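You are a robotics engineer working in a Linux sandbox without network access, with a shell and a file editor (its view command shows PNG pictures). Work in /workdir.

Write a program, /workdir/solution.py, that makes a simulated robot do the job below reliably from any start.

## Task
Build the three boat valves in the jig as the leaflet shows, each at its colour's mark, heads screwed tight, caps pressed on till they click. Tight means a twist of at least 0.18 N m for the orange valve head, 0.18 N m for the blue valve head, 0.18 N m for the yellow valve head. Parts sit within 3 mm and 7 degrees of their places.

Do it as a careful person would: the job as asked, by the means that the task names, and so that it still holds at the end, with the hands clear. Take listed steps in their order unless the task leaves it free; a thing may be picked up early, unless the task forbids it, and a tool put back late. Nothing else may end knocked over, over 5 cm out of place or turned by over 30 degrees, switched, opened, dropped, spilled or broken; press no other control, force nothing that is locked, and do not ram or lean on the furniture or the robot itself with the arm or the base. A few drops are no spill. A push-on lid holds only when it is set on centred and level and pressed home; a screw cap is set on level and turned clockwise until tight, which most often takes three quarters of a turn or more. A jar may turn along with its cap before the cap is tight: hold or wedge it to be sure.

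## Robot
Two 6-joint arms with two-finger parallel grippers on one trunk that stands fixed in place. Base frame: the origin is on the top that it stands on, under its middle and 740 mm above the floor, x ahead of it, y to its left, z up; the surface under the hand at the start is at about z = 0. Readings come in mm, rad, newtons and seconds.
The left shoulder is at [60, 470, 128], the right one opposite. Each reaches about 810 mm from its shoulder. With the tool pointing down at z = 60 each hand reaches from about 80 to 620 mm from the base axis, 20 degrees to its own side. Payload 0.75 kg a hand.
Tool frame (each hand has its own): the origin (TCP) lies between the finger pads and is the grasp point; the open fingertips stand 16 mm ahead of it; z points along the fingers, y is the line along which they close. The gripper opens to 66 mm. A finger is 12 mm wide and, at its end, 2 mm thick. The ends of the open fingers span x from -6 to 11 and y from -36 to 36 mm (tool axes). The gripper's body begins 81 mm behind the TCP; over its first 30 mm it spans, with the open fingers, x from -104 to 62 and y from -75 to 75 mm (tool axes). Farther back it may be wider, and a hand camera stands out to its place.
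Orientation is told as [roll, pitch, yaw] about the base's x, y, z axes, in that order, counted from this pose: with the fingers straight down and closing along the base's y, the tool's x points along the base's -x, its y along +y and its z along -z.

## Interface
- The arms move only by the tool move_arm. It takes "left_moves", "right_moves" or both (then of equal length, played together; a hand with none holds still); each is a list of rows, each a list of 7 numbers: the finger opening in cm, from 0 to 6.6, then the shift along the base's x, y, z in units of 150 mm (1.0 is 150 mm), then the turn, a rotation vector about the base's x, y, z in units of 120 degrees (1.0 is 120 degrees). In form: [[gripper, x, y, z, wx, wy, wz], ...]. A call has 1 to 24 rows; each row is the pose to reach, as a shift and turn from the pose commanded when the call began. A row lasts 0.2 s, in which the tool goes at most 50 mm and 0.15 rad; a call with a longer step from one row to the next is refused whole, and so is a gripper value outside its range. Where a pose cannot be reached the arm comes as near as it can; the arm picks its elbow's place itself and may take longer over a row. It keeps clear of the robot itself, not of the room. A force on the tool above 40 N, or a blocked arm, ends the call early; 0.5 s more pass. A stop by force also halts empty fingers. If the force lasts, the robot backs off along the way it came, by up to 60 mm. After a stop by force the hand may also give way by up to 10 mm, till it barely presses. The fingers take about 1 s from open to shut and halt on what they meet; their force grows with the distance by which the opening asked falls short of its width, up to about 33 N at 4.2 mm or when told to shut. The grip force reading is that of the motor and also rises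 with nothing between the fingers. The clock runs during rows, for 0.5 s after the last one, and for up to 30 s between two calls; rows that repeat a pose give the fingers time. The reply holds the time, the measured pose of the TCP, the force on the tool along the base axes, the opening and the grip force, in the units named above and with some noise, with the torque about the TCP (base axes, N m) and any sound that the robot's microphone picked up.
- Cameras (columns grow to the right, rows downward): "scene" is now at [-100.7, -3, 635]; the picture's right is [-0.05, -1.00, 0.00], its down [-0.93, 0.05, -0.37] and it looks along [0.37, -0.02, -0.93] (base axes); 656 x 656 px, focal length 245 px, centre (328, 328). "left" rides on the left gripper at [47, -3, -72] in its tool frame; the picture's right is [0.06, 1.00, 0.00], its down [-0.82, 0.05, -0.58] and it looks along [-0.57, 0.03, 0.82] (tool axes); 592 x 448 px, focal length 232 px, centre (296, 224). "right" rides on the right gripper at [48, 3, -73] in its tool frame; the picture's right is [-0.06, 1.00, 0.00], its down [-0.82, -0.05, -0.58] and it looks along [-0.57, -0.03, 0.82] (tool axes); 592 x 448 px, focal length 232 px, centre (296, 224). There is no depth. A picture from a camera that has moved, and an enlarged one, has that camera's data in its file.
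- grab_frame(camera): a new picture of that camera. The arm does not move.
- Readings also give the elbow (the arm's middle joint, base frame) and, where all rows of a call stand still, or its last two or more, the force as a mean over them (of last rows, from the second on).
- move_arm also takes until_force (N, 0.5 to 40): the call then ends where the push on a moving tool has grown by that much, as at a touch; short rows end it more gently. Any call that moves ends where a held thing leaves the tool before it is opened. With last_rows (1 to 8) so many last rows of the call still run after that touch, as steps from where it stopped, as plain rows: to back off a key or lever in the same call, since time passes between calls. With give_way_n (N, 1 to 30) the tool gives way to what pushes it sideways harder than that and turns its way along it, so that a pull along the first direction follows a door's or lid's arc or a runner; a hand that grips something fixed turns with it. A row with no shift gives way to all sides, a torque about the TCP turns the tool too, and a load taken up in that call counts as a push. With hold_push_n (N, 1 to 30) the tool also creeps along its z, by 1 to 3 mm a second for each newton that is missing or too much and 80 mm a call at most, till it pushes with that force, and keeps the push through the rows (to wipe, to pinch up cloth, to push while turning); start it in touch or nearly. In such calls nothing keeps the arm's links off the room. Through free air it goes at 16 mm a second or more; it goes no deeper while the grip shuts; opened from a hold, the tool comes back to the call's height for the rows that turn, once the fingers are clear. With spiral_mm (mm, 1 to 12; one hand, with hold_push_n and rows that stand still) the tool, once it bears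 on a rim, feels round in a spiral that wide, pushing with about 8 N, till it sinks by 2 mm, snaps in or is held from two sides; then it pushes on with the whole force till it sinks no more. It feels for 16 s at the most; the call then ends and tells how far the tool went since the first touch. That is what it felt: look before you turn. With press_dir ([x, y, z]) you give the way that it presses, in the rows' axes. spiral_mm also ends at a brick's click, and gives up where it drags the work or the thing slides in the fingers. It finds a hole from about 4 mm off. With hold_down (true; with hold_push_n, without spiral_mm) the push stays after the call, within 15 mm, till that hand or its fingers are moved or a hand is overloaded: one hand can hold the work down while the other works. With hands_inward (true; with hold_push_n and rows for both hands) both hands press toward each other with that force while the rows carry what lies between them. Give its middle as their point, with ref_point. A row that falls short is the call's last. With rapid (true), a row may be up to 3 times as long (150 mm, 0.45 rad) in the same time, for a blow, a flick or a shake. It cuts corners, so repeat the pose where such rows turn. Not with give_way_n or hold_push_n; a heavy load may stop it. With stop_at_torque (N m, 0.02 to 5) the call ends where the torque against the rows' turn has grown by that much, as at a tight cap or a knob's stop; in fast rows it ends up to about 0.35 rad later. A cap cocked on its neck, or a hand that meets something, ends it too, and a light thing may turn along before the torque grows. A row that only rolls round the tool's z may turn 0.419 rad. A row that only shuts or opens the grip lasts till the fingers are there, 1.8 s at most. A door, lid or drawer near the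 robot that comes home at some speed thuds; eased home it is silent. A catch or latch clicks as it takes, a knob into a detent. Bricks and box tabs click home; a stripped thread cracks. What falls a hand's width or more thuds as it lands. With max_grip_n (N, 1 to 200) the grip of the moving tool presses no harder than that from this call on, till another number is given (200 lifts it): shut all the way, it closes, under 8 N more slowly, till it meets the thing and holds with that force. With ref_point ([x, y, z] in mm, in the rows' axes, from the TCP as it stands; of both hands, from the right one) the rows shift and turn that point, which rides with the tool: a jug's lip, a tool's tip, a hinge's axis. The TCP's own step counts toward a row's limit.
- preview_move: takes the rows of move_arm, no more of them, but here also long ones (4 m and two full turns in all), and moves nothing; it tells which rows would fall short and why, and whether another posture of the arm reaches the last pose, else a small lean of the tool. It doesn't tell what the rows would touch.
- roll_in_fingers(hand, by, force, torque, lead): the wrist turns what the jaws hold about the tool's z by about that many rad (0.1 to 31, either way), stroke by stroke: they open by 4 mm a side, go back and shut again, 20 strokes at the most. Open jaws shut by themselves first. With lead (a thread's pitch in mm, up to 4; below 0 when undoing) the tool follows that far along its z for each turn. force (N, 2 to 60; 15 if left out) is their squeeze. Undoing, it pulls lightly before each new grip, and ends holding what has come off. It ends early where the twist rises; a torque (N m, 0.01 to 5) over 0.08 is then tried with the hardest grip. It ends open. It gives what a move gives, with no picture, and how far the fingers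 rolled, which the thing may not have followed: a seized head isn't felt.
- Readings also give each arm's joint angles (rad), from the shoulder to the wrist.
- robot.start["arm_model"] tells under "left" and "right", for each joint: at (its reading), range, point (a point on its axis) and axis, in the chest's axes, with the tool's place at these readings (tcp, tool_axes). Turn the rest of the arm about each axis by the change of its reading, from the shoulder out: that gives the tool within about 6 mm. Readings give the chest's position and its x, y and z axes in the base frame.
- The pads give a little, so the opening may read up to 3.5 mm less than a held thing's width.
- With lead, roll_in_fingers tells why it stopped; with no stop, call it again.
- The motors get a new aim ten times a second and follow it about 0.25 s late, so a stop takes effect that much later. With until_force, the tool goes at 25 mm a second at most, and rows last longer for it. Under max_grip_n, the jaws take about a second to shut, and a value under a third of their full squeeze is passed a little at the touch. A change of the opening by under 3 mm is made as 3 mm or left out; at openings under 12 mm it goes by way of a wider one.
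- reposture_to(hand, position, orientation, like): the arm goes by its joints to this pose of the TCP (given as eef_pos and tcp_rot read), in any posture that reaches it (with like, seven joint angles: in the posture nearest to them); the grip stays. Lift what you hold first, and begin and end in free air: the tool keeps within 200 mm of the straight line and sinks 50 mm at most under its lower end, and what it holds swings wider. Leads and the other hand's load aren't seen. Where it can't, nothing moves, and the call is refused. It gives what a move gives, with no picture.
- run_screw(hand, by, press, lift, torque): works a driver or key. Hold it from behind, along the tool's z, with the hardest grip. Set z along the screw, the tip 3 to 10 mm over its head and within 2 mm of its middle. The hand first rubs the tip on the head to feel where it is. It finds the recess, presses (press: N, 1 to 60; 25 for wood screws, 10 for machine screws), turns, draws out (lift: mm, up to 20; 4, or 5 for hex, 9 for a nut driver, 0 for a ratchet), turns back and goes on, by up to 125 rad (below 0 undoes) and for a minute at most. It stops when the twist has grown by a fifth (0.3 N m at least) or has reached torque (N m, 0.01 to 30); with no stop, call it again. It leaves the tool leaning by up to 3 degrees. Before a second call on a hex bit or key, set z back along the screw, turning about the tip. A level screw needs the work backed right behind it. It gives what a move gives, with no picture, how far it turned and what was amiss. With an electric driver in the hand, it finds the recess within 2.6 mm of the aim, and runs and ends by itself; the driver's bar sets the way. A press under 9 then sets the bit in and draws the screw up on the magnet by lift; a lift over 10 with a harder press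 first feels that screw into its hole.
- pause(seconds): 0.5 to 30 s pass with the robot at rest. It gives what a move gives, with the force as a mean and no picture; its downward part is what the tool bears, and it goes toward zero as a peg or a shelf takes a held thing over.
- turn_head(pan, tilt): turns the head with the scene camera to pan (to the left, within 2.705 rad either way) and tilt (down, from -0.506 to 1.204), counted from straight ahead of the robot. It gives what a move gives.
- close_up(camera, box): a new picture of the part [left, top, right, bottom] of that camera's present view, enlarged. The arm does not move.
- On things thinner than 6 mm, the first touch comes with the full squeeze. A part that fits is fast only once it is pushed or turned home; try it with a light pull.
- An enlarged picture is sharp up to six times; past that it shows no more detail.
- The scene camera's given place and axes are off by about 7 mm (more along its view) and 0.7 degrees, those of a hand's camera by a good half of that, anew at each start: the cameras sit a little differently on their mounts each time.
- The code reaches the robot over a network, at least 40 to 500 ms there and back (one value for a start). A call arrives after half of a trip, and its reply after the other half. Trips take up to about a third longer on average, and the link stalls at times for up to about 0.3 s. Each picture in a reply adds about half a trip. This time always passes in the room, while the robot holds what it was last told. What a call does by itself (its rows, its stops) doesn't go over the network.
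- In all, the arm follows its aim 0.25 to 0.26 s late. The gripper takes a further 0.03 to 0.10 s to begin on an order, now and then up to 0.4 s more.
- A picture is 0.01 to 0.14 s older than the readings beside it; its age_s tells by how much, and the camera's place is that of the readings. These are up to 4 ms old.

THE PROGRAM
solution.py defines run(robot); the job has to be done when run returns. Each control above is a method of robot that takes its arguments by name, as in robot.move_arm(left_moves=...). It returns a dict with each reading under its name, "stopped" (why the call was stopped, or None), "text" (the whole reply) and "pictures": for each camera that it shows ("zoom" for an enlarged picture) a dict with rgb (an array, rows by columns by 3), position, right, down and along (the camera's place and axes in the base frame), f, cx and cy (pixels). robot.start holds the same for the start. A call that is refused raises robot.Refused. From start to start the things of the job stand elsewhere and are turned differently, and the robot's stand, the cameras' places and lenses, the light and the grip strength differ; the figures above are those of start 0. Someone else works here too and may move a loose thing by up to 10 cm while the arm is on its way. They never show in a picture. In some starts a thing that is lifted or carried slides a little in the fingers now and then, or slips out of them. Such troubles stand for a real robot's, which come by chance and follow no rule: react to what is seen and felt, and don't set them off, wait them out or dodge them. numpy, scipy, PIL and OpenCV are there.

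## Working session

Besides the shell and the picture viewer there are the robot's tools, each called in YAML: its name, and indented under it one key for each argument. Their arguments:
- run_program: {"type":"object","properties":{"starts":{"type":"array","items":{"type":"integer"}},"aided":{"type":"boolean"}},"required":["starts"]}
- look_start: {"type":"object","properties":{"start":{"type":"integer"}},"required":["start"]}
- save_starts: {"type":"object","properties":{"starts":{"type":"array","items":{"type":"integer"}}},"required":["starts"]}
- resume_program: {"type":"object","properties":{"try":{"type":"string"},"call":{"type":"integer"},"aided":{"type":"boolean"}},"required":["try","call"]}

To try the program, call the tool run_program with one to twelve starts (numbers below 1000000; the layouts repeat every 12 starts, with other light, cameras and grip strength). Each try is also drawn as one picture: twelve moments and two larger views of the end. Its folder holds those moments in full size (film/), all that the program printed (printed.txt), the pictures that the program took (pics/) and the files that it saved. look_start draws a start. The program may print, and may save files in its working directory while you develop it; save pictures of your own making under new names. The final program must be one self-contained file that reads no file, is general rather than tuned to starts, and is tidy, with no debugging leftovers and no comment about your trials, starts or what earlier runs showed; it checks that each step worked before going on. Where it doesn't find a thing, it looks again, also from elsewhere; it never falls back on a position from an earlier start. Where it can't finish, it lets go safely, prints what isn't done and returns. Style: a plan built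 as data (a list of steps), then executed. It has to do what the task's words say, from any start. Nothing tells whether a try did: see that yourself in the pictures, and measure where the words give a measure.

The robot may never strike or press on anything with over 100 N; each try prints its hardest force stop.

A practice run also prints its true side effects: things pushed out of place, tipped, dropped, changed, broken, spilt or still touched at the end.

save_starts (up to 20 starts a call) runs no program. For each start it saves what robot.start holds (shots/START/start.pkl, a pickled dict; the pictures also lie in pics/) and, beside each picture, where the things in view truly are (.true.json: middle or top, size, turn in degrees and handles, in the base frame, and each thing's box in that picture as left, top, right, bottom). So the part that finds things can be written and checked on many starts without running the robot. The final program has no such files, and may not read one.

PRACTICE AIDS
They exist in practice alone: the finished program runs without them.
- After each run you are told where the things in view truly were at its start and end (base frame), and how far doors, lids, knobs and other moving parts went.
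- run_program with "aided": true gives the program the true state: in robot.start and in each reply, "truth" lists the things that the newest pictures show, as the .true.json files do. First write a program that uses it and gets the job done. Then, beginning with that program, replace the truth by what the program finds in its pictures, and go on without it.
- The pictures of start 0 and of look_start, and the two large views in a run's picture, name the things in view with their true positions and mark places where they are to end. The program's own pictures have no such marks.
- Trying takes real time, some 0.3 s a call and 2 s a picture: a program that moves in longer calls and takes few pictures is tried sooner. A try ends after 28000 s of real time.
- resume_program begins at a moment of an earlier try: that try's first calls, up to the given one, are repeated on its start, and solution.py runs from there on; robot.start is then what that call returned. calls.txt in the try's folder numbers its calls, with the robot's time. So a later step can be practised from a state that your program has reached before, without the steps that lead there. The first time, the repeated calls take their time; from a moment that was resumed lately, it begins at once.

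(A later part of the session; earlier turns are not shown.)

```bash
cd /workdir && cat src/a_geom.py src/b_vision.py
```

```text
"""Builds three boat valves in their jig: bases, poppets, seals, heads, caps.

Lengths are in mm, angles in rad, forces in N. A pose is a 4x4 matrix in the base frame.
A part's own frame has its origin under its middle and z along its axis.
"""
import copy
import re
from collections import namedtuple
from itertools import islice

import cv2
import numpy as np
from scipy.optimize import least_squares
from scipy.spatial.transform import Rotation

DEG = np.pi / 180


class Trouble(Exception):
    """A step did not work; it may be tried again."""


class Stopped(Trouble):
    """The robot ended a move early."""


class Missing(Trouble):
    """A part is not to be found."""


# ------------------------------------------------------------------ poses

def turn(vector):
    return cv2.Rodrigues(np.array(vector, float))[0]


def turn_of(matrix):
    return Rotation.from_matrix(matrix).as_rotvec()


def frame(place=(0, 0, 0), axes=None):
    pose = np.eye(4)
    pose[:3, 3] = place
    if axes is not None:
        pose[:3, :3] = axes
    return pose


def upright(x, y, z=0.0, yaw=0.0):
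    return frame((x, y, z), turn((0, 0, yaw)))


def nudge(change):
    """The pose made of a shift and a rotation vector."""
    return frame(change[:3], turn(change[3:]))


def change_of(pose):
    return np.r_[pose[:3, 3], turn_of(pose[:3, :3])]


def inverse(pose):
    return frame(-pose[:3, :3].T @ pose[:3, 3], pose[:3, :3].T)


def carry(pose, points):
    return np.asarray(points, float) @ pose[:3, :3].T + pose[:3, 3]


def lifted(pose, height):
    return frame((0, 0, height)) @ pose


def on_table(pose):
    return upright(*pose[:2, 3], 0, yaw_of(pose))


def yaw_of(pose):
    return np.arctan2(-pose[0, 1], pose[1, 1])


def tilt_of(pose):
    return np.arccos(np.clip(pose[2, 2], -1, 1))


def wrap(angle, period=2 * np.pi):
    return (angle + period / 2) % period - period / 2


def heading(way):
    return np.arctan2(way[1], way[0])


def apart(one, other):
    """Level distance between two poses."""
    return float(np.linalg.norm(one[:2, 3] - other[:2, 3]))


def by_cost(options):
    """The items of (cost, item) pairs, the cheapest first."""
    return [item for _, item in sorted(options, key=lambda option: option[0])]


POINT_DOWN = frame(axes=np.diag([-1.0, 1.0, -1.0]))


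# ------------------------------------------------------------------ shapes of the parts and the jig

def circle(radius, z, flat=np.inf):
    angle = np.linspace(0, 2 * np.pi, 72, endpoint=False)
    return np.c_[np.clip(radius * np.cos(angle), -flat, flat), radius * np.sin(angle), np.full(72, float(z))]


def circles(*profile):
    return [circle(*ring) for ring in profile]


def rectangle(x, y, half_x, half_y, z):
    corners = np.array([(1, -1), (1, 1), (-1, 1), (-1, -1), (1, -1)]) * (half_x, half_y) + (x, y)
    sides = [np.linspace(a, b, 18, endpoint=False) for a, b in zip(corners, corners[1:])]
    return np.c_[np.vstack(sides), np.full(72, float(z))]


# A convex piece of a thing, given by loops of points. Its holes are seen from above and its hollows from
# below, where all their loops overlap; its creases are seen on the side that faces the camera.
# Pieces are listed from the bottom up.
Piece = namedtuple("Piece", "loops holes hollows creases", defaults=((), (), ()))

SEAL_BORE = circles((19.7, 8), (18.5, 6.8), (18.5, 1), (19.6, 0))
SHAPES = {
    "base": [Piece(circles((33, 0, 27), (33, 5, 27))),
             Piece(circles((22, 6.5), (22, 18)), creases=circles((22, 18))),
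             Piece(circles((17.4, 26), (17.4, 32.9), (16.3, 34)), holes=[circles((14.3, 34), (13, 32.6))])],
    "poppet": [Piece(circles((12, 0), (12, 3.4))),
               Piece(circles((6, 4.3), (6, 24.5), (4.5, 26)))],
    "seal": [Piece(circles((23.5, 0), (23.5, 6.5), (22.3, 8)), holes=[SEAL_BORE], hollows=[SEAL_BORE])],
    "head": [Piece(circles((24, 0), (24, 14.6), (22.8, 16)), hollows=[circles((18.2, 0))]),
             Piece(circles((12.6, 16), (12.6, 26.5), (11.3, 28)), holes=[circles((8, 28))])],
    "cap": [Piece(circles((17.5, 0), (17.5, 14.4), (16.1, 16)), hollows=[circles((13.1, 0))],
                  creases=circles((17.5, 14.4)))],
}
RADIUS = {kind: max(np.hypot(*loop[:, :2].T).max() for piece in shape for loop in piece.loops)
          for kind, shape in SHAPES.items()}
HEIGHT = {kind: shape[-1].loops[-1][0, 2] for kind, shape in SHAPES.items()}
NECK_TOP = HEIGHT["base"]

# Heights of a part's underside over the pocket's floor: where it first meets the jig or the valve,
# where it rests when it is set on, and where it ends.
ENTRY = {"base": 7.0, "poppet": 34.0, "seal": 34.0, "head": 34.0, "cap": 54.0}
REST = {"base": 0.0, "poppet": 20.0, "seal": 32.0, "head": 32.0, "cap": 43.0}
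SEAT = {"base": 0.0, "poppet": 20.0, "seal": 18.0, "head": 26.0, "cap": 42.0}

COLOURS = ("orange", "blue", "yellow")
JIG_HALF = np.array([53.0, 147.0])
JIG_FLOOR, JIG_TOP, JIG_BEVEL = 13.0, 20.0, 1.8
POCKET_PITCH, POCKET_HALF = 95.0, np.array([33.5, 27.5])
MARK_X, MARK_HALF = -43.3, (6.5, 25.0)
PLUMB_HEIGHTS = (JIG_FLOOR, JIG_TOP - JIG_BEVEL)


def jig_pieces(pocket_of):
    """The jig's frame with its pockets, and the coloured marks, as (piece, colour) pairs."""
    pockets = [[rectangle(0, y, *POCKET_HALF, z) for z in PLUMB_HEIGHTS]
               + [rectangle(0, y, *(POCKET_HALF + JIG_BEVEL), JIG_TOP)] for y in pocket_of.values()]
    block = [rectangle(0, 0, *JIG_HALF, z) for z in PLUMB_HEIGHTS]
    block.append(rectangle(0, 0, *(JIG_HALF - JIG_BEVEL), JIG_TOP))
    marks = [(Piece([rectangle(MARK_X, y, *MARK_HALF, JIG_TOP)]), colour) for colour, y in pocket_of.items()]
    return [(Piece(block, holes=pockets), "dark")] + marks


def part_points(kind):
    return np.vstack([loop[::6] for piece in SHAPES[kind] for loop in piece.loops])


def part_pieces(kind, colour, height=0.0):
    """A part, raised by a height, as (piece, colour) pairs."""
    return [(Piece(*([np.add(loops, (0, 0, height)) for loops in field] for field in piece)), colour)
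            for piece in SHAPES[kind]]


# One finger in the tool frame, y counted from its inner face: the two corners of its tip,
# and the ways that its edges run back from them.
TIP_FRONT, TIP_BACK = np.array([7.8, 0.0, 16.7]), np.array([-1.6, -0.2, 16.3])
TIP_THICK = np.array([0.0, 2.35, 0.0])
EDGE_FRONT, EDGE_BACK = np.array([0.21, 0.408, -1.0]), np.array([-0.373, 0.106, -1.0])
TIP_AHEAD = 16.5


# ------------------------------------------------------------------ seeing

TABLE_TINT = np.array([0.79, 1.0, 0.91])
HUES = {"orange": (2, 36), "yellow": (38, 72), "blue": (200, 250)}

# Points on a thing's visible edges in its own frame, the way each edge runs (with the thing
# on its left in the picture), and the colour that the thing has there.
Edges = namedtuple("Edges", "points ways colours")
Fit = namedtuple("Fit", "pose support count weight")


def fill(mask, outline, value):
    cv2.fillPoly(mask, [np.round((outline - 0.5) * 16).astype(np.int32)], value, shift=4)


def hull_of(pixels):
    return cv2.convexHull(pixels.astype(np.float32), clockwise=True, returnPoints=False)[:, 0]


def depth_inside(outline, pixels):
    """How far the pixels lie inside a convex outline; negative outside."""
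    way = np.roll(outline, -1, 0) - outline
    inward = np.c_[way[:, 1], -way[:, 0]] / np.maximum(np.linalg.norm(way, axis=1), 1e-9)[:, None]
    return (pixels @ inward.T - (outline * inward).sum(1)).min(1)


class Shot:
    """One picture, the pose of its camera, and what can be measured in it."""

    def __init__(self, picture, camera_now, balance=None):
        self.camera_now, self.camera = camera_now, camera_now()
        self.focal, self.centre = picture["f"], np.array([picture["cx"], picture["cy"]])
        self.rgb = cv2.GaussianBlur(np.asarray(picture["rgb"], np.float32), (0, 0), 0.8)
        self.size = np.array(self.rgb.shape[1::-1])
        self.clear = np.ones(self.rgb.shape[:2], np.uint8)
        table = self.table_colour()
        self.balance = TABLE_TINT * table[1] / table if balance is None else balance
        self.masks = self.colour_masks(table[1])

    def table_colour(self):
        """The usual colour of the greener part of what lies where the table is."""
        pixels = np.mgrid[2:self.size[0]:6, 2:self.size[1]:6].reshape(2, -1).T
        places, colours = self.on_level(pixels, 0), self.rgb[pixels[:, 1], pixels[:, 0]]
        red, green, blue = colours.T
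        lead = (2 * green - red - blue) / (green + 30)
        likely = (np.abs(places[:, :2] - (280, 0)) < (380, 650)).all(1) & (green > 50)
        likely &= (blue > 0.65 * green) & (blue < 1.15 * green) & (red < 1.1 * green)
        if likely.sum() < 20:
            return TABLE_TINT * max(np.median(green), 50)
        return np.median(colours[likely & (lead >= 0.7 * np.quantile(lead[likely], 0.9))], axis=0)

    def colour_masks(self, usual):
        """What has which colour; light and dark are judged against the table nearby."""
        rgb = self.rgb * self.balance.astype(np.float32)
        hue, strength, value = np.moveaxis(cv2.cvtColor(rgb, cv2.COLOR_RGB2HSV), 2, 0)
        greenness = (rgb[..., 1] - rgb[..., 0]) / (rgb[..., 1] + 10)
        table = (greenness > 0.11) & (hue > 100) & (hue < 195) & (value > 0.4 * usual)
        light, share = (cv2.GaussianBlur(np.float32(image[::8, ::8]), (0, 0), 6) for image in (value * table, table))
        level = cv2.resize(np.float32((light + 0.02 * usual) / (share + 0.02)), tuple(self.size))
        masks = {name: (hue > low) & (hue < high) & (strength > 0.5) & (value > 0.14 * level)
                 for name, (low, high) in HUES.items()}
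        tinted = np.any(list(masks.values()), axis=0)
        masks["table"] = table & (value > 0.55 * level)
        masks["white"] = (greenness < 0.11) & (strength < 0.25) & (value > 0.62 * level)
        masks["black"] = (value < 0.45 * level) & ~tinted
        masks["dark"] = (value < 0.62 * level) & ~tinted & ~masks["table"]
        masks["lightness"] = np.where(tinted, 1, value / level)
        return {name: mask.astype(np.float32) for name, mask in masks.items()}

    def tell_rubber_from(self, jig):
        """Adds the mask of what is clearly darker than the jig's top."""
        pixels = self.project(np.vstack([rectangle(0, 0, 44, half, JIG_TOP) for half in (47, 138)]), jig)
        top = self.sample(self.masks["lightness"], pixels)[self.sample(self.clear, pixels) > 0]
        top = top[(top > 0.3) & (top < 0.75)]
        usual = np.median(top) if len(top) > 10 else 0.55
        self.masks["rubber"] = np.clip(3.4 - 4 * self.masks["lightness"] / usual, 0, 1).astype(np.float32)

    def project(self, points, pose=np.eye(4)):
        local = carry(inverse(self.camera) @ pose, points)
        return self.centre + self.focal * local[..., :2] / np.maximum(local[..., 2:], 1.0)

    def on_level(self, pixels, z):
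        """Where the rays through these pixels meet the level plane at height z."""
        flat = (np.asarray(pixels, float) - self.centre) / self.focal
        rays = np.concatenate([flat, np.ones(flat.shape[:-1] + (1,))], -1) @ self.camera[:3, :3].T
        return self.camera[:3, 3] + rays * (z - self.camera[2, 3]) / np.minimum(rays[..., 2:], -1e-3)

    def scale_at(self, point):
        """Pixels per mm at a point."""
        return self.focal / max(carry(inverse(self.camera), point)[2], 1.0)

    @staticmethod
    def sample(image, pixels):
        grid = (np.atleast_3d(pixels) if pixels.ndim == 3 else pixels[None]).astype(np.float32) - 0.5
        values = cv2.remap(image, grid, None, cv2.INTER_LINEAR, borderMode=cv2.BORDER_CONSTANT)
        return values if pixels.ndim == 3 else values[0]

    def block(self, outline):
        """Marks a part of the picture as hidden."""
        fill(self.clear, np.clip(outline, -5000, 5000), 0)

    def hide(self, parts):
        for part in parts:
            if carry(inverse(self.camera), part.pose[:3, 3])[2] > 50:
                for piece, _ in part.pieces:
                    self.block(self.outline(piece, part.pose))

    def outline(self, piece, pose):
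        pixels = self.project(np.vstack(piece.loops), pose)
        return pixels[hull_of(pixels)]

    def silhouette(self, pieces, pose, corner, size, see_through=False):
        mask = np.zeros(size[::-1], np.uint8)
        for piece, _ in pieces:
            fill(mask, self.outline(piece, pose) - corner, 1)
        if see_through:
            points = self.trace_hole(pieces[0][0].holes[0], pose)[0]
            pixels = self.project(points, pose)
            if len(pixels) > 2:
                fill(mask, pixels[hull_of(pixels)] - corner, 0)
        return mask

    def trace(self, points, pose):
        """Evenly spread points and ways along the outline of some points."""
        pixels = self.project(points, pose)
        order = hull_of(pixels)
        order = np.r_[order, order[0]]
        lengths = np.minimum(np.linalg.norm(np.diff(pixels[order], axis=0), axis=1), 150)
        run = np.r_[0, np.cumsum(lengths)]
        marks = np.linspace(0, run[-1], int(np.clip(run[-1] / 4, 12, 160)), endpoint=False)
        side = np.searchsorted(run, marks, side="right") - 1
        ways = np.diff(points[order], axis=0)[side]
        return points[order][side] + ways * ((marks - run[side]) / lengths[side])[:, None], ways

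    def trace_hole(self, loops, pose):
        outlines = [pixels[hull_of(pixels)] for pixels in (self.project(loop, pose) for loop in loops)]
        points, ways = (np.vstack(rows) for rows in zip(*(self.trace(loop, pose) for loop in loops)))
        pixels = self.project(points, pose)
        rim = np.all([depth_inside(outline, pixels) > -0.05 for outline in outlines], axis=0)
        return points[rim], -ways[rim]

    def edges(self, pieces, pose):
        """The edges of a thing that no nearer piece of it hides."""
        eye = carry(inverse(pose), self.camera[:3, 3])
        outlines = [self.outline(piece, pose) for piece, _ in pieces]
        found = []
        for index, (piece, colour) in enumerate(pieces):
            above, below = eye[2] > piece.loops[-1][0, 2], eye[2] < piece.loops[0][0, 2]
            lines = [self.trace(np.vstack(piece.loops), pose)]
            lines += [self.trace_hole(hole, pose) for hole in (piece.holes if above else piece.hollows if below else ())]
            for loop in piece.creases:
                points, ways = self.trace(loop, pose)
                front = depth_inside(outlines[index], self.project(points, pose)) > 4
                front &= ((points - loop.mean(0)) * (eye - points))[:, :2].sum(1) > 0
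                lines.append((points[front], ways[front]))
            points, ways = (np.vstack(rows) for rows in zip(*lines))
            pixels = self.project(points, pose)
            seen = np.ones(len(points), bool)
            for outline in outlines[index + 1:] if above else outlines[:index]:
                seen &= depth_inside(outline, pixels) < -2.5
            if colour is not None:
                found.append((points[seen], ways[seen], np.full(seen.sum(), colour, dtype="U8")))
        return Edges(*(np.concatenate(rows) for rows in zip(*found)))

    def search(self, edges, pose, reach):
        """Looks across each edge for the picture's edge. Returns those in view, their normals,
        the pixels found, and whether one was found."""
        pixels = self.project(edges.points, pose)
        ways = edges.ways / np.linalg.norm(edges.ways, axis=1)[:, None]
        along = self.project(edges.points + 0.05 * ways, pose) - pixels
        out = np.c_[-along[:, 1], along[:, 0]] / np.maximum(np.linalg.norm(along, axis=1), 1e-9)[:, None]
        steps = np.arange(-reach - 2.5, reach + 2.51, 0.5)
        lines = pixels[:, None] + out[:, None] * steps[:, None]
        clear = self.sample(cv2.erode(self.clear, np.ones((5, 5), np.uint8), borderValue=0), lines) > 0
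        colours = self.sample(self.rgb, lines)
        own = np.zeros(clear.shape, np.float32)
        for name in np.unique(edges.colours):
            own[edges.colours == name] = self.sample(self.masks[name], lines[edges.colours == name])
        slope = np.linalg.norm(colours[:, 6:-4] - colours[:, 4:-6], axis=2)
        steps, rows = steps[5:-5], np.arange(len(pixels))
        leaving = np.clip(own[:, :-10] - own[:, 10:], 0, 1)
        peak = (slope >= np.roll(slope, 1, 1)) & (slope >= np.roll(slope, -1, 1)) & clear[:, 5:-5] & (slope > 5)
        peak[:, [0, -1]] = False
        score = np.sqrt(slope) * peak * np.maximum(own[:, :-10], own[:, 1:-9]) * (1 + leaving)
        best = np.clip((score * np.exp(-0.5 * (steps / reach) ** 2)).argmax(1), 1, len(steps) - 2)
        before, top, after = (slope[rows, best + k] for k in (-1, 0, 1))
        offset = steps[best] + 0.25 * (before - after) / np.minimum(before - 2 * top + after, -1e-6)
        in_view = clear[:, clear.shape[1] // 2]
        return in_view, out, pixels + out * offset[:, None], in_view & (score[rows, best] > 1)

    def fit(self, thing, guess, doubt, reaches=(10, 6, 3, 2), start=None, known=0):
        """Fits a thing (its pieces or its edges) to the picture. doubt is how far its pose may be
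        from the guess: three shifts and three turns in its own axes. known is the weight of an earlier fit."""
        pose = guess if start is None else start
        prior = np.diag(1 / np.asarray(doubt, float) ** 2) + known
        weight, support, count = np.zeros((6, 6)), 0.0, 0
        for reach in reaches:
            edges = thing if isinstance(thing, Edges) else self.edges(thing, pose)
            if len(edges.points) < 8:
                break
            in_view, out, pixels, found = self.search(edges, pose, reach)
            count = int(in_view.sum())
            if found.sum() < 8:
                return Fit(pose, 0.0, count, np.zeros((6, 6)))
            points, out, pixels = edges.points[found], out[found], pixels[found]
            for _ in range(5):
                relative = inverse(self.camera) @ pose
                local = carry(relative, points)
                miss = ((self.project(points, pose) - pixels) * out).sum(1)
                pull = np.c_[out, -(out * local[:, :2]).sum(1) / local[:, 2]] * (self.focal / local[:, 2:])
                pull = pull @ relative[:3, :3]
                slopes = np.c_[pull, np.cross(points, pull)]
                trust = 1 / (1 + (miss / (0.25 * reach)) ** 2) / max(1.0, 0.3 * reach) ** 2
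                weight = slopes.T @ (slopes * trust[:, None])
                drift = change_of(inverse(guess) @ pose)
                pose = pose @ nudge(-np.linalg.solve(weight + prior, slopes.T @ (trust * miss) + prior @ drift))
            support = float((np.abs(miss) < 1.0).sum() / max(count, 1))
        return Fit(pose, support, count, weight)

    def match(self, kind, colour, pose, span):
        """Slides a part's silhouette over the picture by up to span pixels. Returns how well it
        covers its colour at best (up to 1), and the pose for that."""
        pieces = part_pieces(kind, colour)
        pixels = np.vstack([self.outline(piece, pose) for piece, _ in pieces])
        rim = max(2, int(round(3.5 * self.scale_at(pose[:3, 3]))))
        corner = np.floor(pixels.min(0)).astype(int) - rim - 1
        size = np.ceil(pixels.max(0)).astype(int) + rim + 1 - corner
        if size.max() > 500:
            return 0.0, pose
        inside = self.silhouette(pieces, pose, corner, size, see_through=kind == "seal")
        around = cv2.dilate(inside, cv2.getStructuringElement(cv2.MORPH_ELLIPSE, (2 * rim + 1,) * 2)) - inside
        move = np.float32([[1, 0, span - corner[0]], [0, 1, span - corner[1]]])
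        clear, own = (cv2.warpAffine(image, move, tuple(size + 2 * span), flags=cv2.INTER_NEAREST)
                      for image in (self.clear.astype(np.float32), self.masks[colour] * self.clear))

        def share(image, region):
            return cv2.matchTemplate(image, region.astype(np.float32), cv2.TM_CCORR) / max(region.sum(), 1)
        seen = share(clear, inside)
        score = share(own, inside) / np.maximum(seen, 0.05) - np.maximum(1 - seen / 0.6, 0)
        score -= share(own, around) / np.maximum(share(clear, around), 0.3)
        _, best, _, spot = cv2.minMaxLoc(score)
        middle = carry(pose, (0, 0, HEIGHT[kind] / 2))
        shift = self.on_level(self.project(middle) + spot - span, middle[2]) - middle
        return best, frame(shift) @ pose

    def patches(self, colour, height):
        """The places, at a height, of those patches of a colour that may be parts, and their sizes in mm."""
        mask = cv2.morphologyEx(np.uint8(self.masks[colour] * self.clear > 0.6), cv2.MORPH_OPEN, np.ones((2, 2)))
        _, _, boxes, middles = cv2.connectedComponentsWithStats(mask)
        found = []
        for box, middle in zip(boxes[1:], middles[1:]):
            place = self.on_level(middle + 0.5, height)
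            scale = self.scale_at(place)
            if 180 < box[4] / scale ** 2 < 12000 and max(box[2:4]) / scale < 220:
                found.append((place, max(box[2:4]) / scale))
        return found

    def table_share(self, place, radius):
        """How much of a ring round a place shows the table."""
        pixels = self.project(circle(radius, 0) + (*place, 0))
        clear = self.sample(self.clear, pixels) > 0
        return self.sample(self.masks["table"], pixels)[clear].sum() / max(clear.sum(), 12)

    def standing_parts(self, kinds, colour, wanted):
        """Parts of one colour that stand on the table where wanted(place) allows,
        as (score, kind, pose), the best first."""
        found = []
        for place, size in self.patches(colour, HEIGHT[kinds[0]] / 3):
            scale = self.scale_at(place)
            for kind in kinds if wanted(place[:2]) else ():
                span = int(max(size / 2 - 0.5 * RADIUS[kind], 6) * scale) + 2
                _, pose = self.match(kind, colour, upright(*place[:2]), span)
                yaws = np.arange(0, 180, 15) * DEG if kind == "base" else [0.0]
                score, pose = max((self.match(kind, colour, upright(*pose[:2, 3], 0, yaw), int(5 * scale) + 2)
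                                   for yaw in yaws), key=lambda result: result[0])
                if score > 0.55 and self.table_share(pose[:2, 3], RADIUS[kind] + 14) > 0.4:
                    found.append((score, kind, pose))
        return distinct(found)

    def crowds(self, colour, near, radius):
        """The places round a point where there is enough of a colour for a part of this radius, the densest first."""
        grid = np.moveaxis(np.mgrid[-110:111:2.0, -110:111:2.0, 20:21], 0, -1)[:, :, 0] + (*near[:2], 0)
        dense = cv2.GaussianBlur(self.sample(self.masks[colour] * self.clear, self.project(grid)), (0, 0), 0.38 * radius)
        peaks = (dense == cv2.dilate(dense, np.ones((11, 11)))) & (dense > 0.08)
        return grid[peaks][np.argsort(-dense[peaks])][:6]

    def lying_guesses(self, kind, colour, place, floors):
        """The likeliest poses of a part that shows at a place, if it may lie anyhow on one of these floors,
        as (score, pose) pairs."""
        pixel, span, guesses = self.project(place), int((0.6 * RADIUS[kind] + 6) * self.scale_at(place)), []
        for axes in attitudes(kind):
            cloud = part_points(kind) @ axes.T
            for floor in floors:
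                middle = self.on_level(pixel, floor + cloud[:, 2].mean() - cloud[:, 2].min())
                guesses.append(self.match(kind, colour, frame(middle - cloud.mean(0), axes), span))
        return [guess for guess in sorted(guesses, key=lambda guess: -guess[0]) if guess[0] > 0.15]


def evidence(fit):
    """How much speaks for a fit: the edge points that were found, less half of those that were not."""
    return fit.count * (1.5 * fit.support - 0.5)


def attitudes(kind):
    """Turns that sample the ways in which a part may lie."""
    tilts = np.array([20, 40, 60] if kind == "seal" else [20, 45, 70, 90, 110, 135]) * DEG
    spins = np.arange(0, 180, 30) * DEG if kind == "base" else [0]
    ways = [(0, 0)] + [(way, tilt) for tilt in tilts for way in np.arange(0, 360, 30) * DEG]
    ways += [(0, np.pi)] if kind != "seal" else []
    return [Rotation.from_euler("ZYZ", (way, tilt, spin)).as_matrix() for way, tilt in ways for spin in spins]


def distinct(found):
    """The best of those finds that claim the same spot."""
    kept = []
    for score, kind, pose in sorted(found, key=lambda find: -find[0]):
        if all(apart(pose, other) > 0.7 * (RADIUS[kind] + RADIUS[name]) for _, name, other in kept):
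            kept.append((score, kind, pose))
    return kept


def camera_of(picture):
    axes = np.c_[picture["right"], picture["down"], picture["along"]]
    return frame(picture["position"], Rotation.from_matrix(axes).as_matrix())


def finger_edges(opening):
    """The edges round both fingertips, in the tool frame."""
    back = np.linspace(4, 30, 12)[:, None]
    points = np.vstack([TIP_FRONT + TIP_THICK + back * EDGE_FRONT,
                        TIP_FRONT + np.linspace(0.2, 0.8, 8)[:, None] * (TIP_BACK - TIP_FRONT),
                        TIP_BACK + back * EDGE_BACK]) + (0, opening / 2, 0)
    ways = np.repeat([-EDGE_FRONT, TIP_BACK - TIP_FRONT, EDGE_BACK], (12, 8, 12), axis=0)
    mirror = np.array([1, -1, 1])
    return Edges(np.vstack([points, points * mirror]), np.vstack([ways, -ways * mirror]), np.full(64, "black"))


def finger_outlines(opening):
    """Loops in the tool frame that cover the two fingers as the hand's camera sees them."""
    knuckle = TIP_FRONT + TIP_THICK + 48 * EDGE_FRONT
    heel = TIP_BACK + 100 * EDGE_BACK
    loop = np.array([TIP_BACK, TIP_FRONT, TIP_FRONT + TIP_THICK, knuckle, knuckle + (2, 150, 0),
                     heel + (0, 150, 0), heel]) + (0, opening / 2, 0)
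    return loop, loop * (1, -1, 1)


def marks_in(shot):
    """A first pose of the jig, and where each colour's pocket lies along it, from its three marks."""
    spots = {}
    for colour in COLOURS:
        mask = (shot.masks[colour] * shot.clear).astype(np.uint8)
        spots[colour] = []
        for contour in cv2.findContours(mask, cv2.RETR_EXTERNAL, cv2.CHAIN_APPROX_SIMPLE)[0]:
            middle, sides, _ = cv2.minAreaRect(shot.on_level(contour[:, 0] + 0.5, JIG_TOP)[:, :2].astype(np.float32))
            if 35 < max(sides) < 62 and 5 < min(sides) < 21:
                spots[colour].append(np.array(middle))
    rows = [(a, b, c) for a in spots[COLOURS[0]] for b in spots[COLOURS[1]] for c in spots[COLOURS[2]]]
    for row in rows:
        middle = np.mean(row, axis=0)
        way = max(row, key=lambda spot: np.linalg.norm(spot - middle)) - middle
        poses = [upright(*middle, 0, np.arctan2(-way[0], way[1]) + half) @ frame((-MARK_X, 0, 0))
                 for half in (0, np.pi)]
        pose = max(poses, key=lambda pose: shot.sample(shot.masks["dark"], shot.project(
            rectangle(-MARK_X, 0, 3, 130, JIG_TOP), pose)).mean())
        local = carry(inverse(pose), np.c_[row, np.zeros(3)])
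        slots = np.round(local[:, 1] / POCKET_PITCH) * POCKET_PITCH
        if len(set(slots)) == 3 and np.abs(local[:, :2] - np.c_[np.full(3, MARK_X), slots]).max() < 10:
            return pose, dict(zip(COLOURS, slots))
    return None


def table_ends(shot):
    """The middle of the leaflet's foot, as a pose whose x points behind it (or None),
    and the x at which the table's back rail stands."""
    x, y = np.meshgrid(np.arange(300, 900, 3.0), np.arange(-600, 600, 5.0))
    pixels = shot.project(np.stack([x, y, 0 * x], -1))
    table, white = (shot.sample(shot.masks[name], pixels) for name in ("table", "white"))
    table = cv2.blur(table, (5, 1)) > 0.6
    ends = np.where(table.any(1), x.shape[1] - table[:, ::-1].argmax(1), 0).clip(0, x.shape[1] - 8)
    rows = np.arange(len(ends))
    points = np.c_[x[rows, ends], y[:, 0]]
    pale = np.mean([white[rows, ends + k] for k in range(2, 8)], axis=0) > 0.4
    foot, best = points[pale & (ends > 0)], []
    for slope in np.arange(-0.4, 0.4, 0.01):
        depth = foot[:, 0] - slope * foot[:, 1]
        best = max([best] + [foot[np.abs(depth - level) < 5] for level in depth[::8]], key=len)
    rail = np.quantile(points[:, 0], 0.8) - 10
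    if len(best) < 30:
        return None, rail
    slope, depth = np.polyfit(best[:, 1], best[:, 0], 1)
    middle = np.quantile(best[:, 1], (0.03, 0.97)).mean()
    return upright(depth + slope * middle, middle, 0, -np.arctan(slope)), rail


def jig_near(shot, guess, pocket_of):
    """The jig's rough pose, where the camera may look up to 9 degrees off."""
    patches = {colour: rectangle(MARK_X, y, 3, 21, JIG_TOP)[::4] for colour, y in pocket_of.items()}
    patches["white"] = np.vstack([rectangle(0, y, 24, 19, JIG_FLOOR)[::4] for y in pocket_of.values()])
    patches["dark"] = rectangle(0, 0, 44, 140, JIG_TOP)
    patches["table"] = rectangle(0, 0, *(JIG_HALF + 12), 0)
    swings = np.arange(-0.16, 0.161, 0.0125)
    relative = inverse(shot.camera) @ guess
    poses = [shot.camera @ frame(axes=turn((a, b, 0))) @ relative for a in swings for b in swings]
    score = 0
    for colour, points in patches.items():
        pixels = np.array([shot.project(points, pose) for pose in poses])
        score = score + shot.sample((shot.masks[colour] - 0.4) * shot.clear, pixels).sum(1)
    return poses[np.argmax(score)]
```

```bash
cd /workdir && cat src/c_arm.py src/d_room.py
```

```text
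# ------------------------------------------------------------------ one arm

JOINTS = [0, 1, 3, 4, 5, 6]
OPEN = 66.0
ROW_UNITS = np.repeat([150, 120 * DEG], 3)
PLAY = np.array([3.0, 11.0, 6.0, 2.2, 1.5, 1.5]) / 1000        # half the lag that friction can hold
STIFFNESS = np.array([300.0, 345.0, 355.0, 76.0, 76.0, 9.5]) * 1000
SMALLEST_TURN = np.array([0.8, 0.8, 0.8, 1.5, 1.0, 3.0]) / 1000
STRAIGHTEST_ELBOW = 0.5
IDLE_PUSH = 1.5                                                # what the force reads on the way down in free air


def between(one, other, share):
    axes = turn(share * turn_of(other[:3, :3] @ one[:3, :3].T)) @ one[:3, :3]
    return frame(one[:3, 3] + share * (other[:3, 3] - one[:3, 3]), axes)


def gap(one, other):
    """The shift and the turn, in base axes, from one pose to the other."""
    return np.r_[other[:3, 3] - one[:3, 3], turn_of(other[:3, :3] @ one[:3, :3].T)]


class Arm:
    """An arm's kinematics, corrected by calibration, and moves that allow for its joints' friction."""

    def __init__(self, robot, side):
        self.robot, self.side = robot, side
        model, chest = robot.start["arm_model"][side], np.array(robot.start["chest position"])
        self.zero, self.limits = np.array(model["at"])[JOINTS], np.array(model["range"])[JOINTS]
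        self.pivots, axes = np.array(model["point"])[JOINTS] + chest, np.array(model["axis"])[JOINTS]
        self.axes = axes / np.linalg.norm(axes, axis=1)[:, None]
        self.rest = frame(model["tcp"] + chest, Rotation.from_matrix(np.transpose(model["tool_axes"])).as_matrix())
        self.shoulder = self.pivots[0, :2]
        self.offsets, self.mount_error = np.zeros(6), np.zeros(6)
        self.opening, self.play, self.preload = OPEN, PLAY.copy(), np.zeros(6)
        self.part, self.held, self.clicked = None, np.eye(4), False
        self.clockwise = -np.sign(self.axes[5, 2])
        self.take(robot.start)
        self.aim = self.joints
        self.mount = inverse(self.forward(self.joints)) @ camera_of(robot.start["pictures"][side])

    def chain(self, joints):
        """The tool's pose and its Jacobian."""
        axes, place, columns = np.eye(3), np.zeros(3), []
        for axis, pivot, angle in zip(self.axes, self.pivots, joints - self.zero):
            columns.append((axes @ axis, axes @ pivot + place))
            step = turn(axis * angle)
            axes, place = axes @ step, place + axes @ (pivot - step @ pivot)
        pose = frame(place, axes) @ self.rest
        spins, pivots = np.moveaxis(columns, 1, 0)
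        return pose, np.c_[np.cross(spins, pose[:3, 3] - pivots), spins].T

    def forward(self, joints):
        return self.chain(joints)[0]

    def solve(self, pose, joints):
        """The joint angles near the given ones that give a pose, or None."""
        for _ in range(20):
            now, jacobian = self.chain(joints)
            step = np.linalg.lstsq(jacobian, gap(now, pose), rcond=None)[0]
            joints = joints + step / max(1.0, np.abs(step).max() / 0.4)
            if np.abs(step).max() < 1e-4:
                return joints
        return None

    def posture_near(self, tool, joints):
        """The joint readings near the given ones that truly put the tool at a pose."""
        found = self.solve(tool, joints + self.offsets)
        if found is None:
            raise Trouble(f"the {self.side} hand cannot reach there")
        return found - self.offsets

    def toward(self, point):
        return heading(point[:2] - self.shoulder)

    def distance_to(self, pose):
        return float(np.linalg.norm(pose[:2, 3] - self.shoulder))

    def posture_for(self, tool):
        """The joint readings that truly put the tool at a pose, or None where that is out of easy reach."""
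        swing = wrap(self.toward(carry(tool, (0, 0, -200))) - self.toward(carry(self.rest, (0, 0, -200))))
        roll = yaw_of(tool) - yaw_of(self.rest) - swing
        guess = self.zero + (swing * self.axes[0, 2], 0, 0, 0, 0, roll * self.axes[5, 2])
        joints = self.solve(tool, guess)
        if joints is None:
            return None
        joints = wrap(joints - self.offsets)
        within = (joints > self.limits[:, 0] + 0.12) & (joints < self.limits[:, 1] - 0.12)
        return joints if within.all() and joints[2] > STRAIGHTEST_ELBOW and joints[4] > 0.3 else None

    def take(self, reply):
        """Takes in a reply. The TCP's place is read more finely than the joints, and refines them."""
        self.reply = reply
        self.clicked |= any(word in str(reply.get("heard")) for word in ("snap", "click"))
        joints = self.reading("joint angles")[JOINTS]
        pose, jacobian = self.chain(joints)
        self.joints = joints + np.linalg.pinv(jacobian[:3]) @ (self.reading("eef_pos") - pose[:3, 3])

    def reading(self, name):
        return np.array(self.reply[f"{self.side}_{name}"], float)

    @property
    def tool(self):
        return self.forward(self.joints + self.offsets)

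    @property
    def width(self):
        return float(self.reading("grip_width"))

    @property
    def bearing(self):
        """How hard the tool bears down on something."""
        return self.reading("contact_force")[2] - IDLE_PUSH

    def eye(self, joints):
        return self.forward(joints + self.offsets) @ self.mount @ nudge(self.mount_error)

    def rows(self, aims):
        """Joint aims as the argument of a move. A turn runs on past half a turn."""
        origin, changes = self.forward(self.aim), [np.zeros(6)]
        for aim in aims:
            change = gap(origin, self.forward(aim))
            if change[3:] @ changes[-1][3:] < -1:
                change[3:] *= 1 - 2 * np.pi / np.linalg.norm(change[3:])
            changes.append(change)
        return {f"{self.side}_moves": [[self.opening / 10, *(change / ROW_UNITS).tolist()] for change in changes[1:]]}

    def allows(self, tool):
        """Whether the arm can come down on a pose, and a little round it, without meeting the robot itself."""
        shifts = ((0, 0, 40), (5, 5, -5), (5, -5, -5), (-5, -5, -5), (-5, 5, -5))
        postures = [self.posture_for(frame(shift) @ tool) for shift in shifts]
        if any(posture is None for posture in postures):
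            return False
        way = list(np.linspace(self.aim, postures[0], 8)[1:-1])
        short = self.robot.preview_move(**self.rows(way + postures)).get(f"{self.side} hand would fall short", "")
        note("preview", short[:150])
        return all(int(row) <= len(way) for row in re.findall(r"\d+", short.split("(")[0]))

    def send(self, aims, **options):
        """Plays joint aims as rows. Raises Stopped if the robot ends the move early or stays far short."""
        for first in range(0, len(aims), 20):
            batch = aims[first:first + 20]
            try:
                self.take(self.robot.move_arm(**self.rows(batch), **options))
            except self.robot.Refused as refusal:
                raise Trouble(f"the {self.side} hand's move was refused: {refusal}") from None
            self.aim = batch[-1]
            miss = np.linalg.norm(gap(self.forward(self.joints), self.forward(self.aim))[:3])
            short = "out of reach" in self.reply["text"] and miss > 18 and batch[-1] is aims[-1]
            if self.reply["stopped"] or short:
                self.aim, self.preload = self.joints, np.zeros(6)
                raise Stopped(f"the {self.side} hand was stopped: {self.reply['stopped'] or 'out of reach'}")

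    def grip(self, opening, squeeze=200):
        """Opens or shuts the fingers, with the joints' aims eased so that the tool does not creep."""
        if self.preload.any():
            aim, self.preload = self.aim - self.preload, np.zeros(6)
            self.send([aim])
        self.opening = opening
        self.send([self.aim] * 3, **({} if opening else {"max_grip_n": squeeze}))

    def follow(self, postures, pace=30.0, rests=1):
        """Goes through joint postures at up to pace mm a row. Each joint's aim leads it by the
        lag that its friction holds, which is learnt from the misses."""
        lag, before = self.aim - self.joints - self.preload, self.preload
        aims, last, preload = [self.aim], self.joints, self.preload
        for posture in postures:
            moving = np.abs(posture - last) > SMALLEST_TURN
            preload = np.where(moving, np.sign(posture - last) * self.play, preload)
            posture = np.where(moving, posture, last)
            start, end = last + lag + preload, posture + lag + preload
            size = np.abs(self.chain(last)[1] @ (posture - last)).reshape(2, 3)
            size = np.maximum(size, np.abs(self.chain(posture)[1] @ (posture - last)).reshape(2, 3))
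            count = int(max(np.linalg.norm(size, axis=1) / (pace, 0.1))) + 1
            aims += [start + (end - start) * (k + 1) / count for k in range(count)]
            last = posture
        short = np.abs(last - self.joints).max() < 0.08
        self.preload = preload
        self.send(aims[1:] + aims[-1:] * rests)
        if short:
            reversed_ = before * preload < 0
            self.play += 0.15 * reversed_ * np.sign(preload) * (last - self.joints)
            self.play = np.clip(self.play, 0.4 * PLAY, 2 * PLAY)
            self.preload = np.sign(preload) * self.play

    def slide(self, goal, **options):
        """Moves the tool along a straight line."""
        start, postures = self.tool, [self.joints]
        count = int(np.linalg.norm(gap(start, goal)[:3]) / 25) + 1
        for k in range(count):
            postures.append(self.posture_near(between(start, goal, (k + 1) / count), postures[-1]))
        self.follow(postures[1:], **options)

    def rise(self, height):
        self.slide(lifted(self.tool, height), rests=2)

    def press(self, goal, most, step=1.5, till_click=False):
        """Goes straight down to a pose in small steps, pushing with up to most newtons, and eases off.
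        The aim leads the joints by as much as the push bends them, so the tool does not drift.
        Returns the height that is left."""
        def posture_at(height):
            return self.posture_near(lifted(goal, height), self.joints)
        lag, push, moving, stalls = self.aim - self.joints, 0.0, 1.0, 0
        left = self.tool[2, 3] - goal[2, 3]
        track = []  # dev
        for _ in range(60):
            arrived = self.clicked if till_click else left < 2 and stalls > 2
            if arrived or left < 0.4 or self.bearing > most or push > most + 10:
                break
            stride, moving = (step, moving) if push else (min(step, left), 1.0)
            posture = posture_at(left - moving * stride)
            if not push:
                way = posture - self.joints
                preload = np.where(np.abs(way) > SMALLEST_TURN, np.sign(way) * self.play, self.preload)
                lag, self.preload = lag + 0.55 * (preload - self.preload), preload
            down = -self.chain(self.joints)[1][2]
            give = down @ (down / STIFFNESS)
            aim = posture + lag + down / STIFFNESS * (push + (1 - moving) * stride / give)
            try:
                self.send([(self.aim + aim) / 2, aim, aim])
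            except Stopped:
                return self.tool[2, 3] - goal[2, 3]
            sunk = left - (self.tool[2, 3] - goal[2, 3])
            left, moving = left - sunk, np.clip(sunk / stride, 0, 1)
            if push or self.bearing > 2:
                push = max(push + (stride - sunk) / give, 0)
                lag += 0.4 * (posture_at(left) - self.joints)
            else:
                lag += 0.7 * (posture - self.joints)
            stalls = stalls + 1 if moving < 0.25 and push else 0
            track.append("%.1f/%.0f/%.0f/%.1f" % (left, push, self.bearing, apart(goal, self.tool)))  # dev
        note("press", *track)
        if push > 1:
            self.send([self.joints + lag] * 2)
        return left

    def land(self, goal, within):
        """Comes down slowly on a pose, and again from above till friction lets the tool land close enough.
        Returns the height that is left."""
        for attempt in range(5):
            if attempt:
                self.rise(10)
            self.slide(lifted(goal, 6), pace=4)
            left = self.press(goal, 5)
            if apart(self.tool, goal) < within * (1 + 0.15 * attempt) and left > -1.5:
                break
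        return left

    def roll(self, angle, pace=0.4, push=0, **options):
        """Turns the wrist clockwise by an angle, while the tool pushes down with push newtons.
        The turning shakes the other joints out of their friction's hold."""
        change, before = np.r_[np.zeros(5), self.clockwise * angle], self.joints
        count = int(abs(angle) / pace) + 1
        if push:
            options["hold_push_n"] = push
        self.send([self.aim + change * min(k + 1, count) / count for k in range(count + 1)], **options)
        eased = -np.sign(self.chain(self.joints)[1][2]) if push else (self.preload + before - self.joints) / self.play
        self.preload = np.r_[np.clip(eased[:5], -1, 1), np.sign(change[5])] * self.play


# ------------------------------------------------------------------ calibration

class Calibration:
    """What is known of the joints' offsets, the cameras' mounts and the jig's place.
    Every fit of a thing in a picture adds to it."""

    def __init__(self, arms):
        arm_doubt = [0.03, 0.02, 0.02, 0.05, 0.05, 0.05, 5, 5, 7, 0.006, 0.006, 0.006]
        self.doubt = np.r_[arm_doubt * 2, 6, 6, 10, 0.012, 0.012, 0.012, 500, 500, 0.4, 1]
        self.root, self.state = np.diag(1 / self.doubt), np.zeros(34)
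        self.scene_error, self.jig_place = self.state[24:30], self.state[30:]
        for arm, first in zip(arms, (0, 12)):
            arm.offsets, arm.mount_error = self.state[first:first + 6], self.state[first + 6:first + 12]

    @property
    def jig(self):
        return upright(*self.jig_place)

    def learn(self, miss, fit, rows=slice(0, 6), noise=(0.3, 0.002)):
        """Adjusts the state so that miss(), the error of a fitted pose in its own axes, gets small.
        Returns whether the fit was plausible; if not, nothing changes."""
        spread = np.linalg.inv(fit.weight + 1e-4 * np.eye(6)) + np.diag(np.repeat(noise, 3) ** 2)
        whiten, known = np.linalg.inv(np.linalg.cholesky(spread[rows, rows])), self.state.copy()

        def misses(state):
            self.state[:] = state
            return np.r_[whiten @ miss()[rows], self.root @ (state - known)]
        result = least_squares(misses, known, x_scale=self.doubt, method="lm", max_nfev=300)
        plausible = result.cost < 25
        self.state[:] = result.x if plausible else known
        if plausible:
            self.root = np.linalg.qr(result.jac, mode="r")
        return plausible


# ------------------------------------------------------------------ what stands in the room

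class Part:
    """A part, and how well it matched its picture. On a valve, seated tells that it was seen in its final place."""

    def __init__(self, kind, colour, pose, score):
        self.kind, self.colour, self.pose, self.score, self.seated = kind, colour, pose, score, False

    def __str__(self):
        return f"{self.colour} {self.kind}"

    @property
    def likely(self):
        return self.score > (0.6 if self.kind == "seal" else 0.7)

    @property
    def pieces(self):
        return part_pieces(self.kind, self.colour)

    @property
    def points(self):
        return carry(self.pose, part_points(self.kind))

    @property
    def standing(self):
        return tilt_of(self.pose) < 5 * DEG and abs(self.pose[2, 3]) < 4

    @property
    def posts(self):
        """Upright cylinders (x, y, radius, top) that hold the part."""
        clouds = [carry(self.pose, np.vstack(piece.loops)) for piece in SHAPES[self.kind]]
        return [(*cloud.mean(0)[:2], np.hypot(*(cloud - cloud.mean(0))[:, :2].T).max(), cloud[:, 2].max())
                for cloud in clouds]


def valve_pieces(parts):
    """The pieces of a valve as far as it is built. A part that has play, or is not yet seated,
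    only hides what may lie behind it."""
    pieces = parts[0].pieces
    for part in parts[1:]:
        seat = SEAT[part.kind]
        if part.kind == "poppet":
            pieces.append((Piece(circles((7, NECK_TOP), (7, seat + HEIGHT["poppet"]))), None))
        elif part.seated:
            pieces += part_pieces(part.kind, part.colour, seat)
        else:
            radius = RADIUS[part.kind] + 2
            pieces.append((Piece(circles((radius, seat), (radius, ENTRY[part.kind] + HEIGHT[part.kind]))), None))
    return sorted(pieces, key=lambda pair: pair[0].loops[-1][0, 2])


def hand_points(opening):
    """Points all over the hand, in the tool frame."""
    back = np.array([0, 5, 10, 16, 24, 34, 48, 70])[:, None]
    finger = np.vstack([tip + thick * TIP_THICK + back * (way[0], thick * EDGE_FRONT[1], -1)
                        for tip, way in ((TIP_FRONT, EDGE_FRONT), (TIP_BACK, EDGE_BACK)) for thick in (0, 1)])
    finger = np.vstack([finger, (finger[8:16] + finger[24:]) / 2]) + (0, opening / 2, 0)
    body = np.mgrid[-104:62:8j, -75:75:7j, -171:-81:3j].reshape(3, -1).T
    camera = np.mgrid[25:70:3j, -22:22:3j, -56:-55].reshape(3, -1).T
    return np.vstack([finger, finger * (1, -1, 1), body, camera])


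class Room:
    """The things that a hand has to keep clear of."""

    LEAFLET_HALF, LEAFLET_DEPTH, LEAFLET_HEIGHT, LEAFLET_LEAN, RAIL_HEIGHT = 210, 195, 265, 0.45, 135
    TRUNK_LEAN = np.array([-0.2, 0.0, 1.0])
    ARM_FOOT = ((0, 114, 10), (0, 76, 88), (0, 48, 165), (-110, 62, 72), (-180, 62, 72))    # x, radius, top

    def __init__(self, arms, calibration):
        self.calibration = calibration
        self.posts = [(0, 0, 50, 30)] + [(*(arm.shoulder + (x, 0)), radius, top)
                                         for arm in arms for x, radius, top in self.ARM_FOOT]
        self.loose, self.built, self.pocket_of = [], {colour: [] for colour in COLOURS}, {}
        self.leaflet, self.rail, self.misses, self.patches = None, np.inf, [], []

    def pocket(self, colour):
        """The pose of a base that sits in this colour's pocket."""
        return self.calibration.jig @ upright(0, self.pocket_of[colour], JIG_FLOOR, np.pi / 2)

    @property
    def parts(self):
        return sum(self.built.values(), self.loose)

    def add(self, parts):
        """Takes in parts that were seen, the surest first, unless their spot is taken.
        What a hand has looked for there in vain is less sure."""
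        for part in sorted(parts, key=lambda part: -part.score):
            part.score -= 0.35 * sum(apart(part.pose, miss) < 20 for miss in self.misses)
            if all(apart(part.pose, other.pose) > 25 for other in self.loose):
                self.loose.append(part)

    def put(self, part):
        """Takes in a part that is surely there, in place of what was doubtful at its spot."""
        self.loose = [other for other in self.loose if apart(other.pose, part.pose) > (20 if other.likely else 40)]
        self.loose.append(part)
        if part.standing:
            self.misses = [miss for miss in self.misses if apart(miss, part.pose) > 25]

    def take(self, part):
        self.loose.remove(part)
        self.patches = [(colour, place) for colour, place in self.patches if apart(frame(place), part.pose) > 40]

    def clearance(self, points, without=()):
        """The least distance from these points to anything but the table and some parts."""
        posts = np.array(self.posts + [post for part in self.parts if part not in without for post in part.posts])
        height = points[:, 2]
        beside = np.linalg.norm(points[:, None, :2] - posts[:, :2], axis=2) - posts[:, 2]
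        gaps = [np.maximum(beside, height[:, None] - posts[:, 3]).min(1),
                np.maximum(self.rail - points[:, 0], height - self.RAIL_HEIGHT) - 10,
                np.linalg.norm(points - height[:, None] * self.TRUNK_LEAN, axis=1) - 40]
        if self.pocket_of:
            local = carry(inverse(self.calibration.jig), points)
            gaps.append(np.c_[np.abs(local[:, :2]) - JIG_HALF, height - JIG_TOP].max(1))
        if self.leaflet is not None:
            behind, aside, _ = carry(inverse(self.leaflet), points).T
            gaps.append(np.max([self.LEAFLET_LEAN * height - behind, behind - self.LEAFLET_DEPTH,
                                np.abs(aside) - self.LEAFLET_HALF, height - self.LEAFLET_HEIGHT], axis=0) - 10)
        return float(np.min(gaps))

    def off_jig(self, place):
        """How far a place, or each of several, lies outside the jig."""
        return (np.abs(carry(inverse(self.calibration.jig), place)[..., :2]) - JIG_HALF).max(-1)

    def has_room(self, kind, pose):
        """Whether a part at about this pose would be clear of all that is surely there."""
        return self.clearance(carry(pose, part_points(kind)), [part for part in self.loose if not part.likely]) > -8

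    def bears(self, part):
        """Whether a part could rest where it seems to be: neither sunk in nor afloat."""
        points = part.points
        height = (points[:, 2] - JIG_FLOOR * (self.off_jig(points) < -4)).min()
        return height > -4 and min(height, self.clearance(points)) < 5

    def on_free_table(self, place):
        """Whether a loose part could stand at a place."""
        point = np.array([[*place, 1.0]])
        fixed = [np.linalg.norm(place - post[:2]) > post[2] - 15 for post in np.array(self.posts)]
        behind_leaflet = False
        if self.leaflet is not None:
            behind, aside, _ = carry(inverse(self.leaflet), point)[0]
            behind_leaflet = behind > 0 and abs(aside) < self.LEAFLET_HALF + 0.2 * behind
        on_top = -150 < place[0] < self.rail and abs(place[1]) < 660
        return all(fixed) and on_top and self.off_jig(point[0]) > 0 and not behind_leaflet
```

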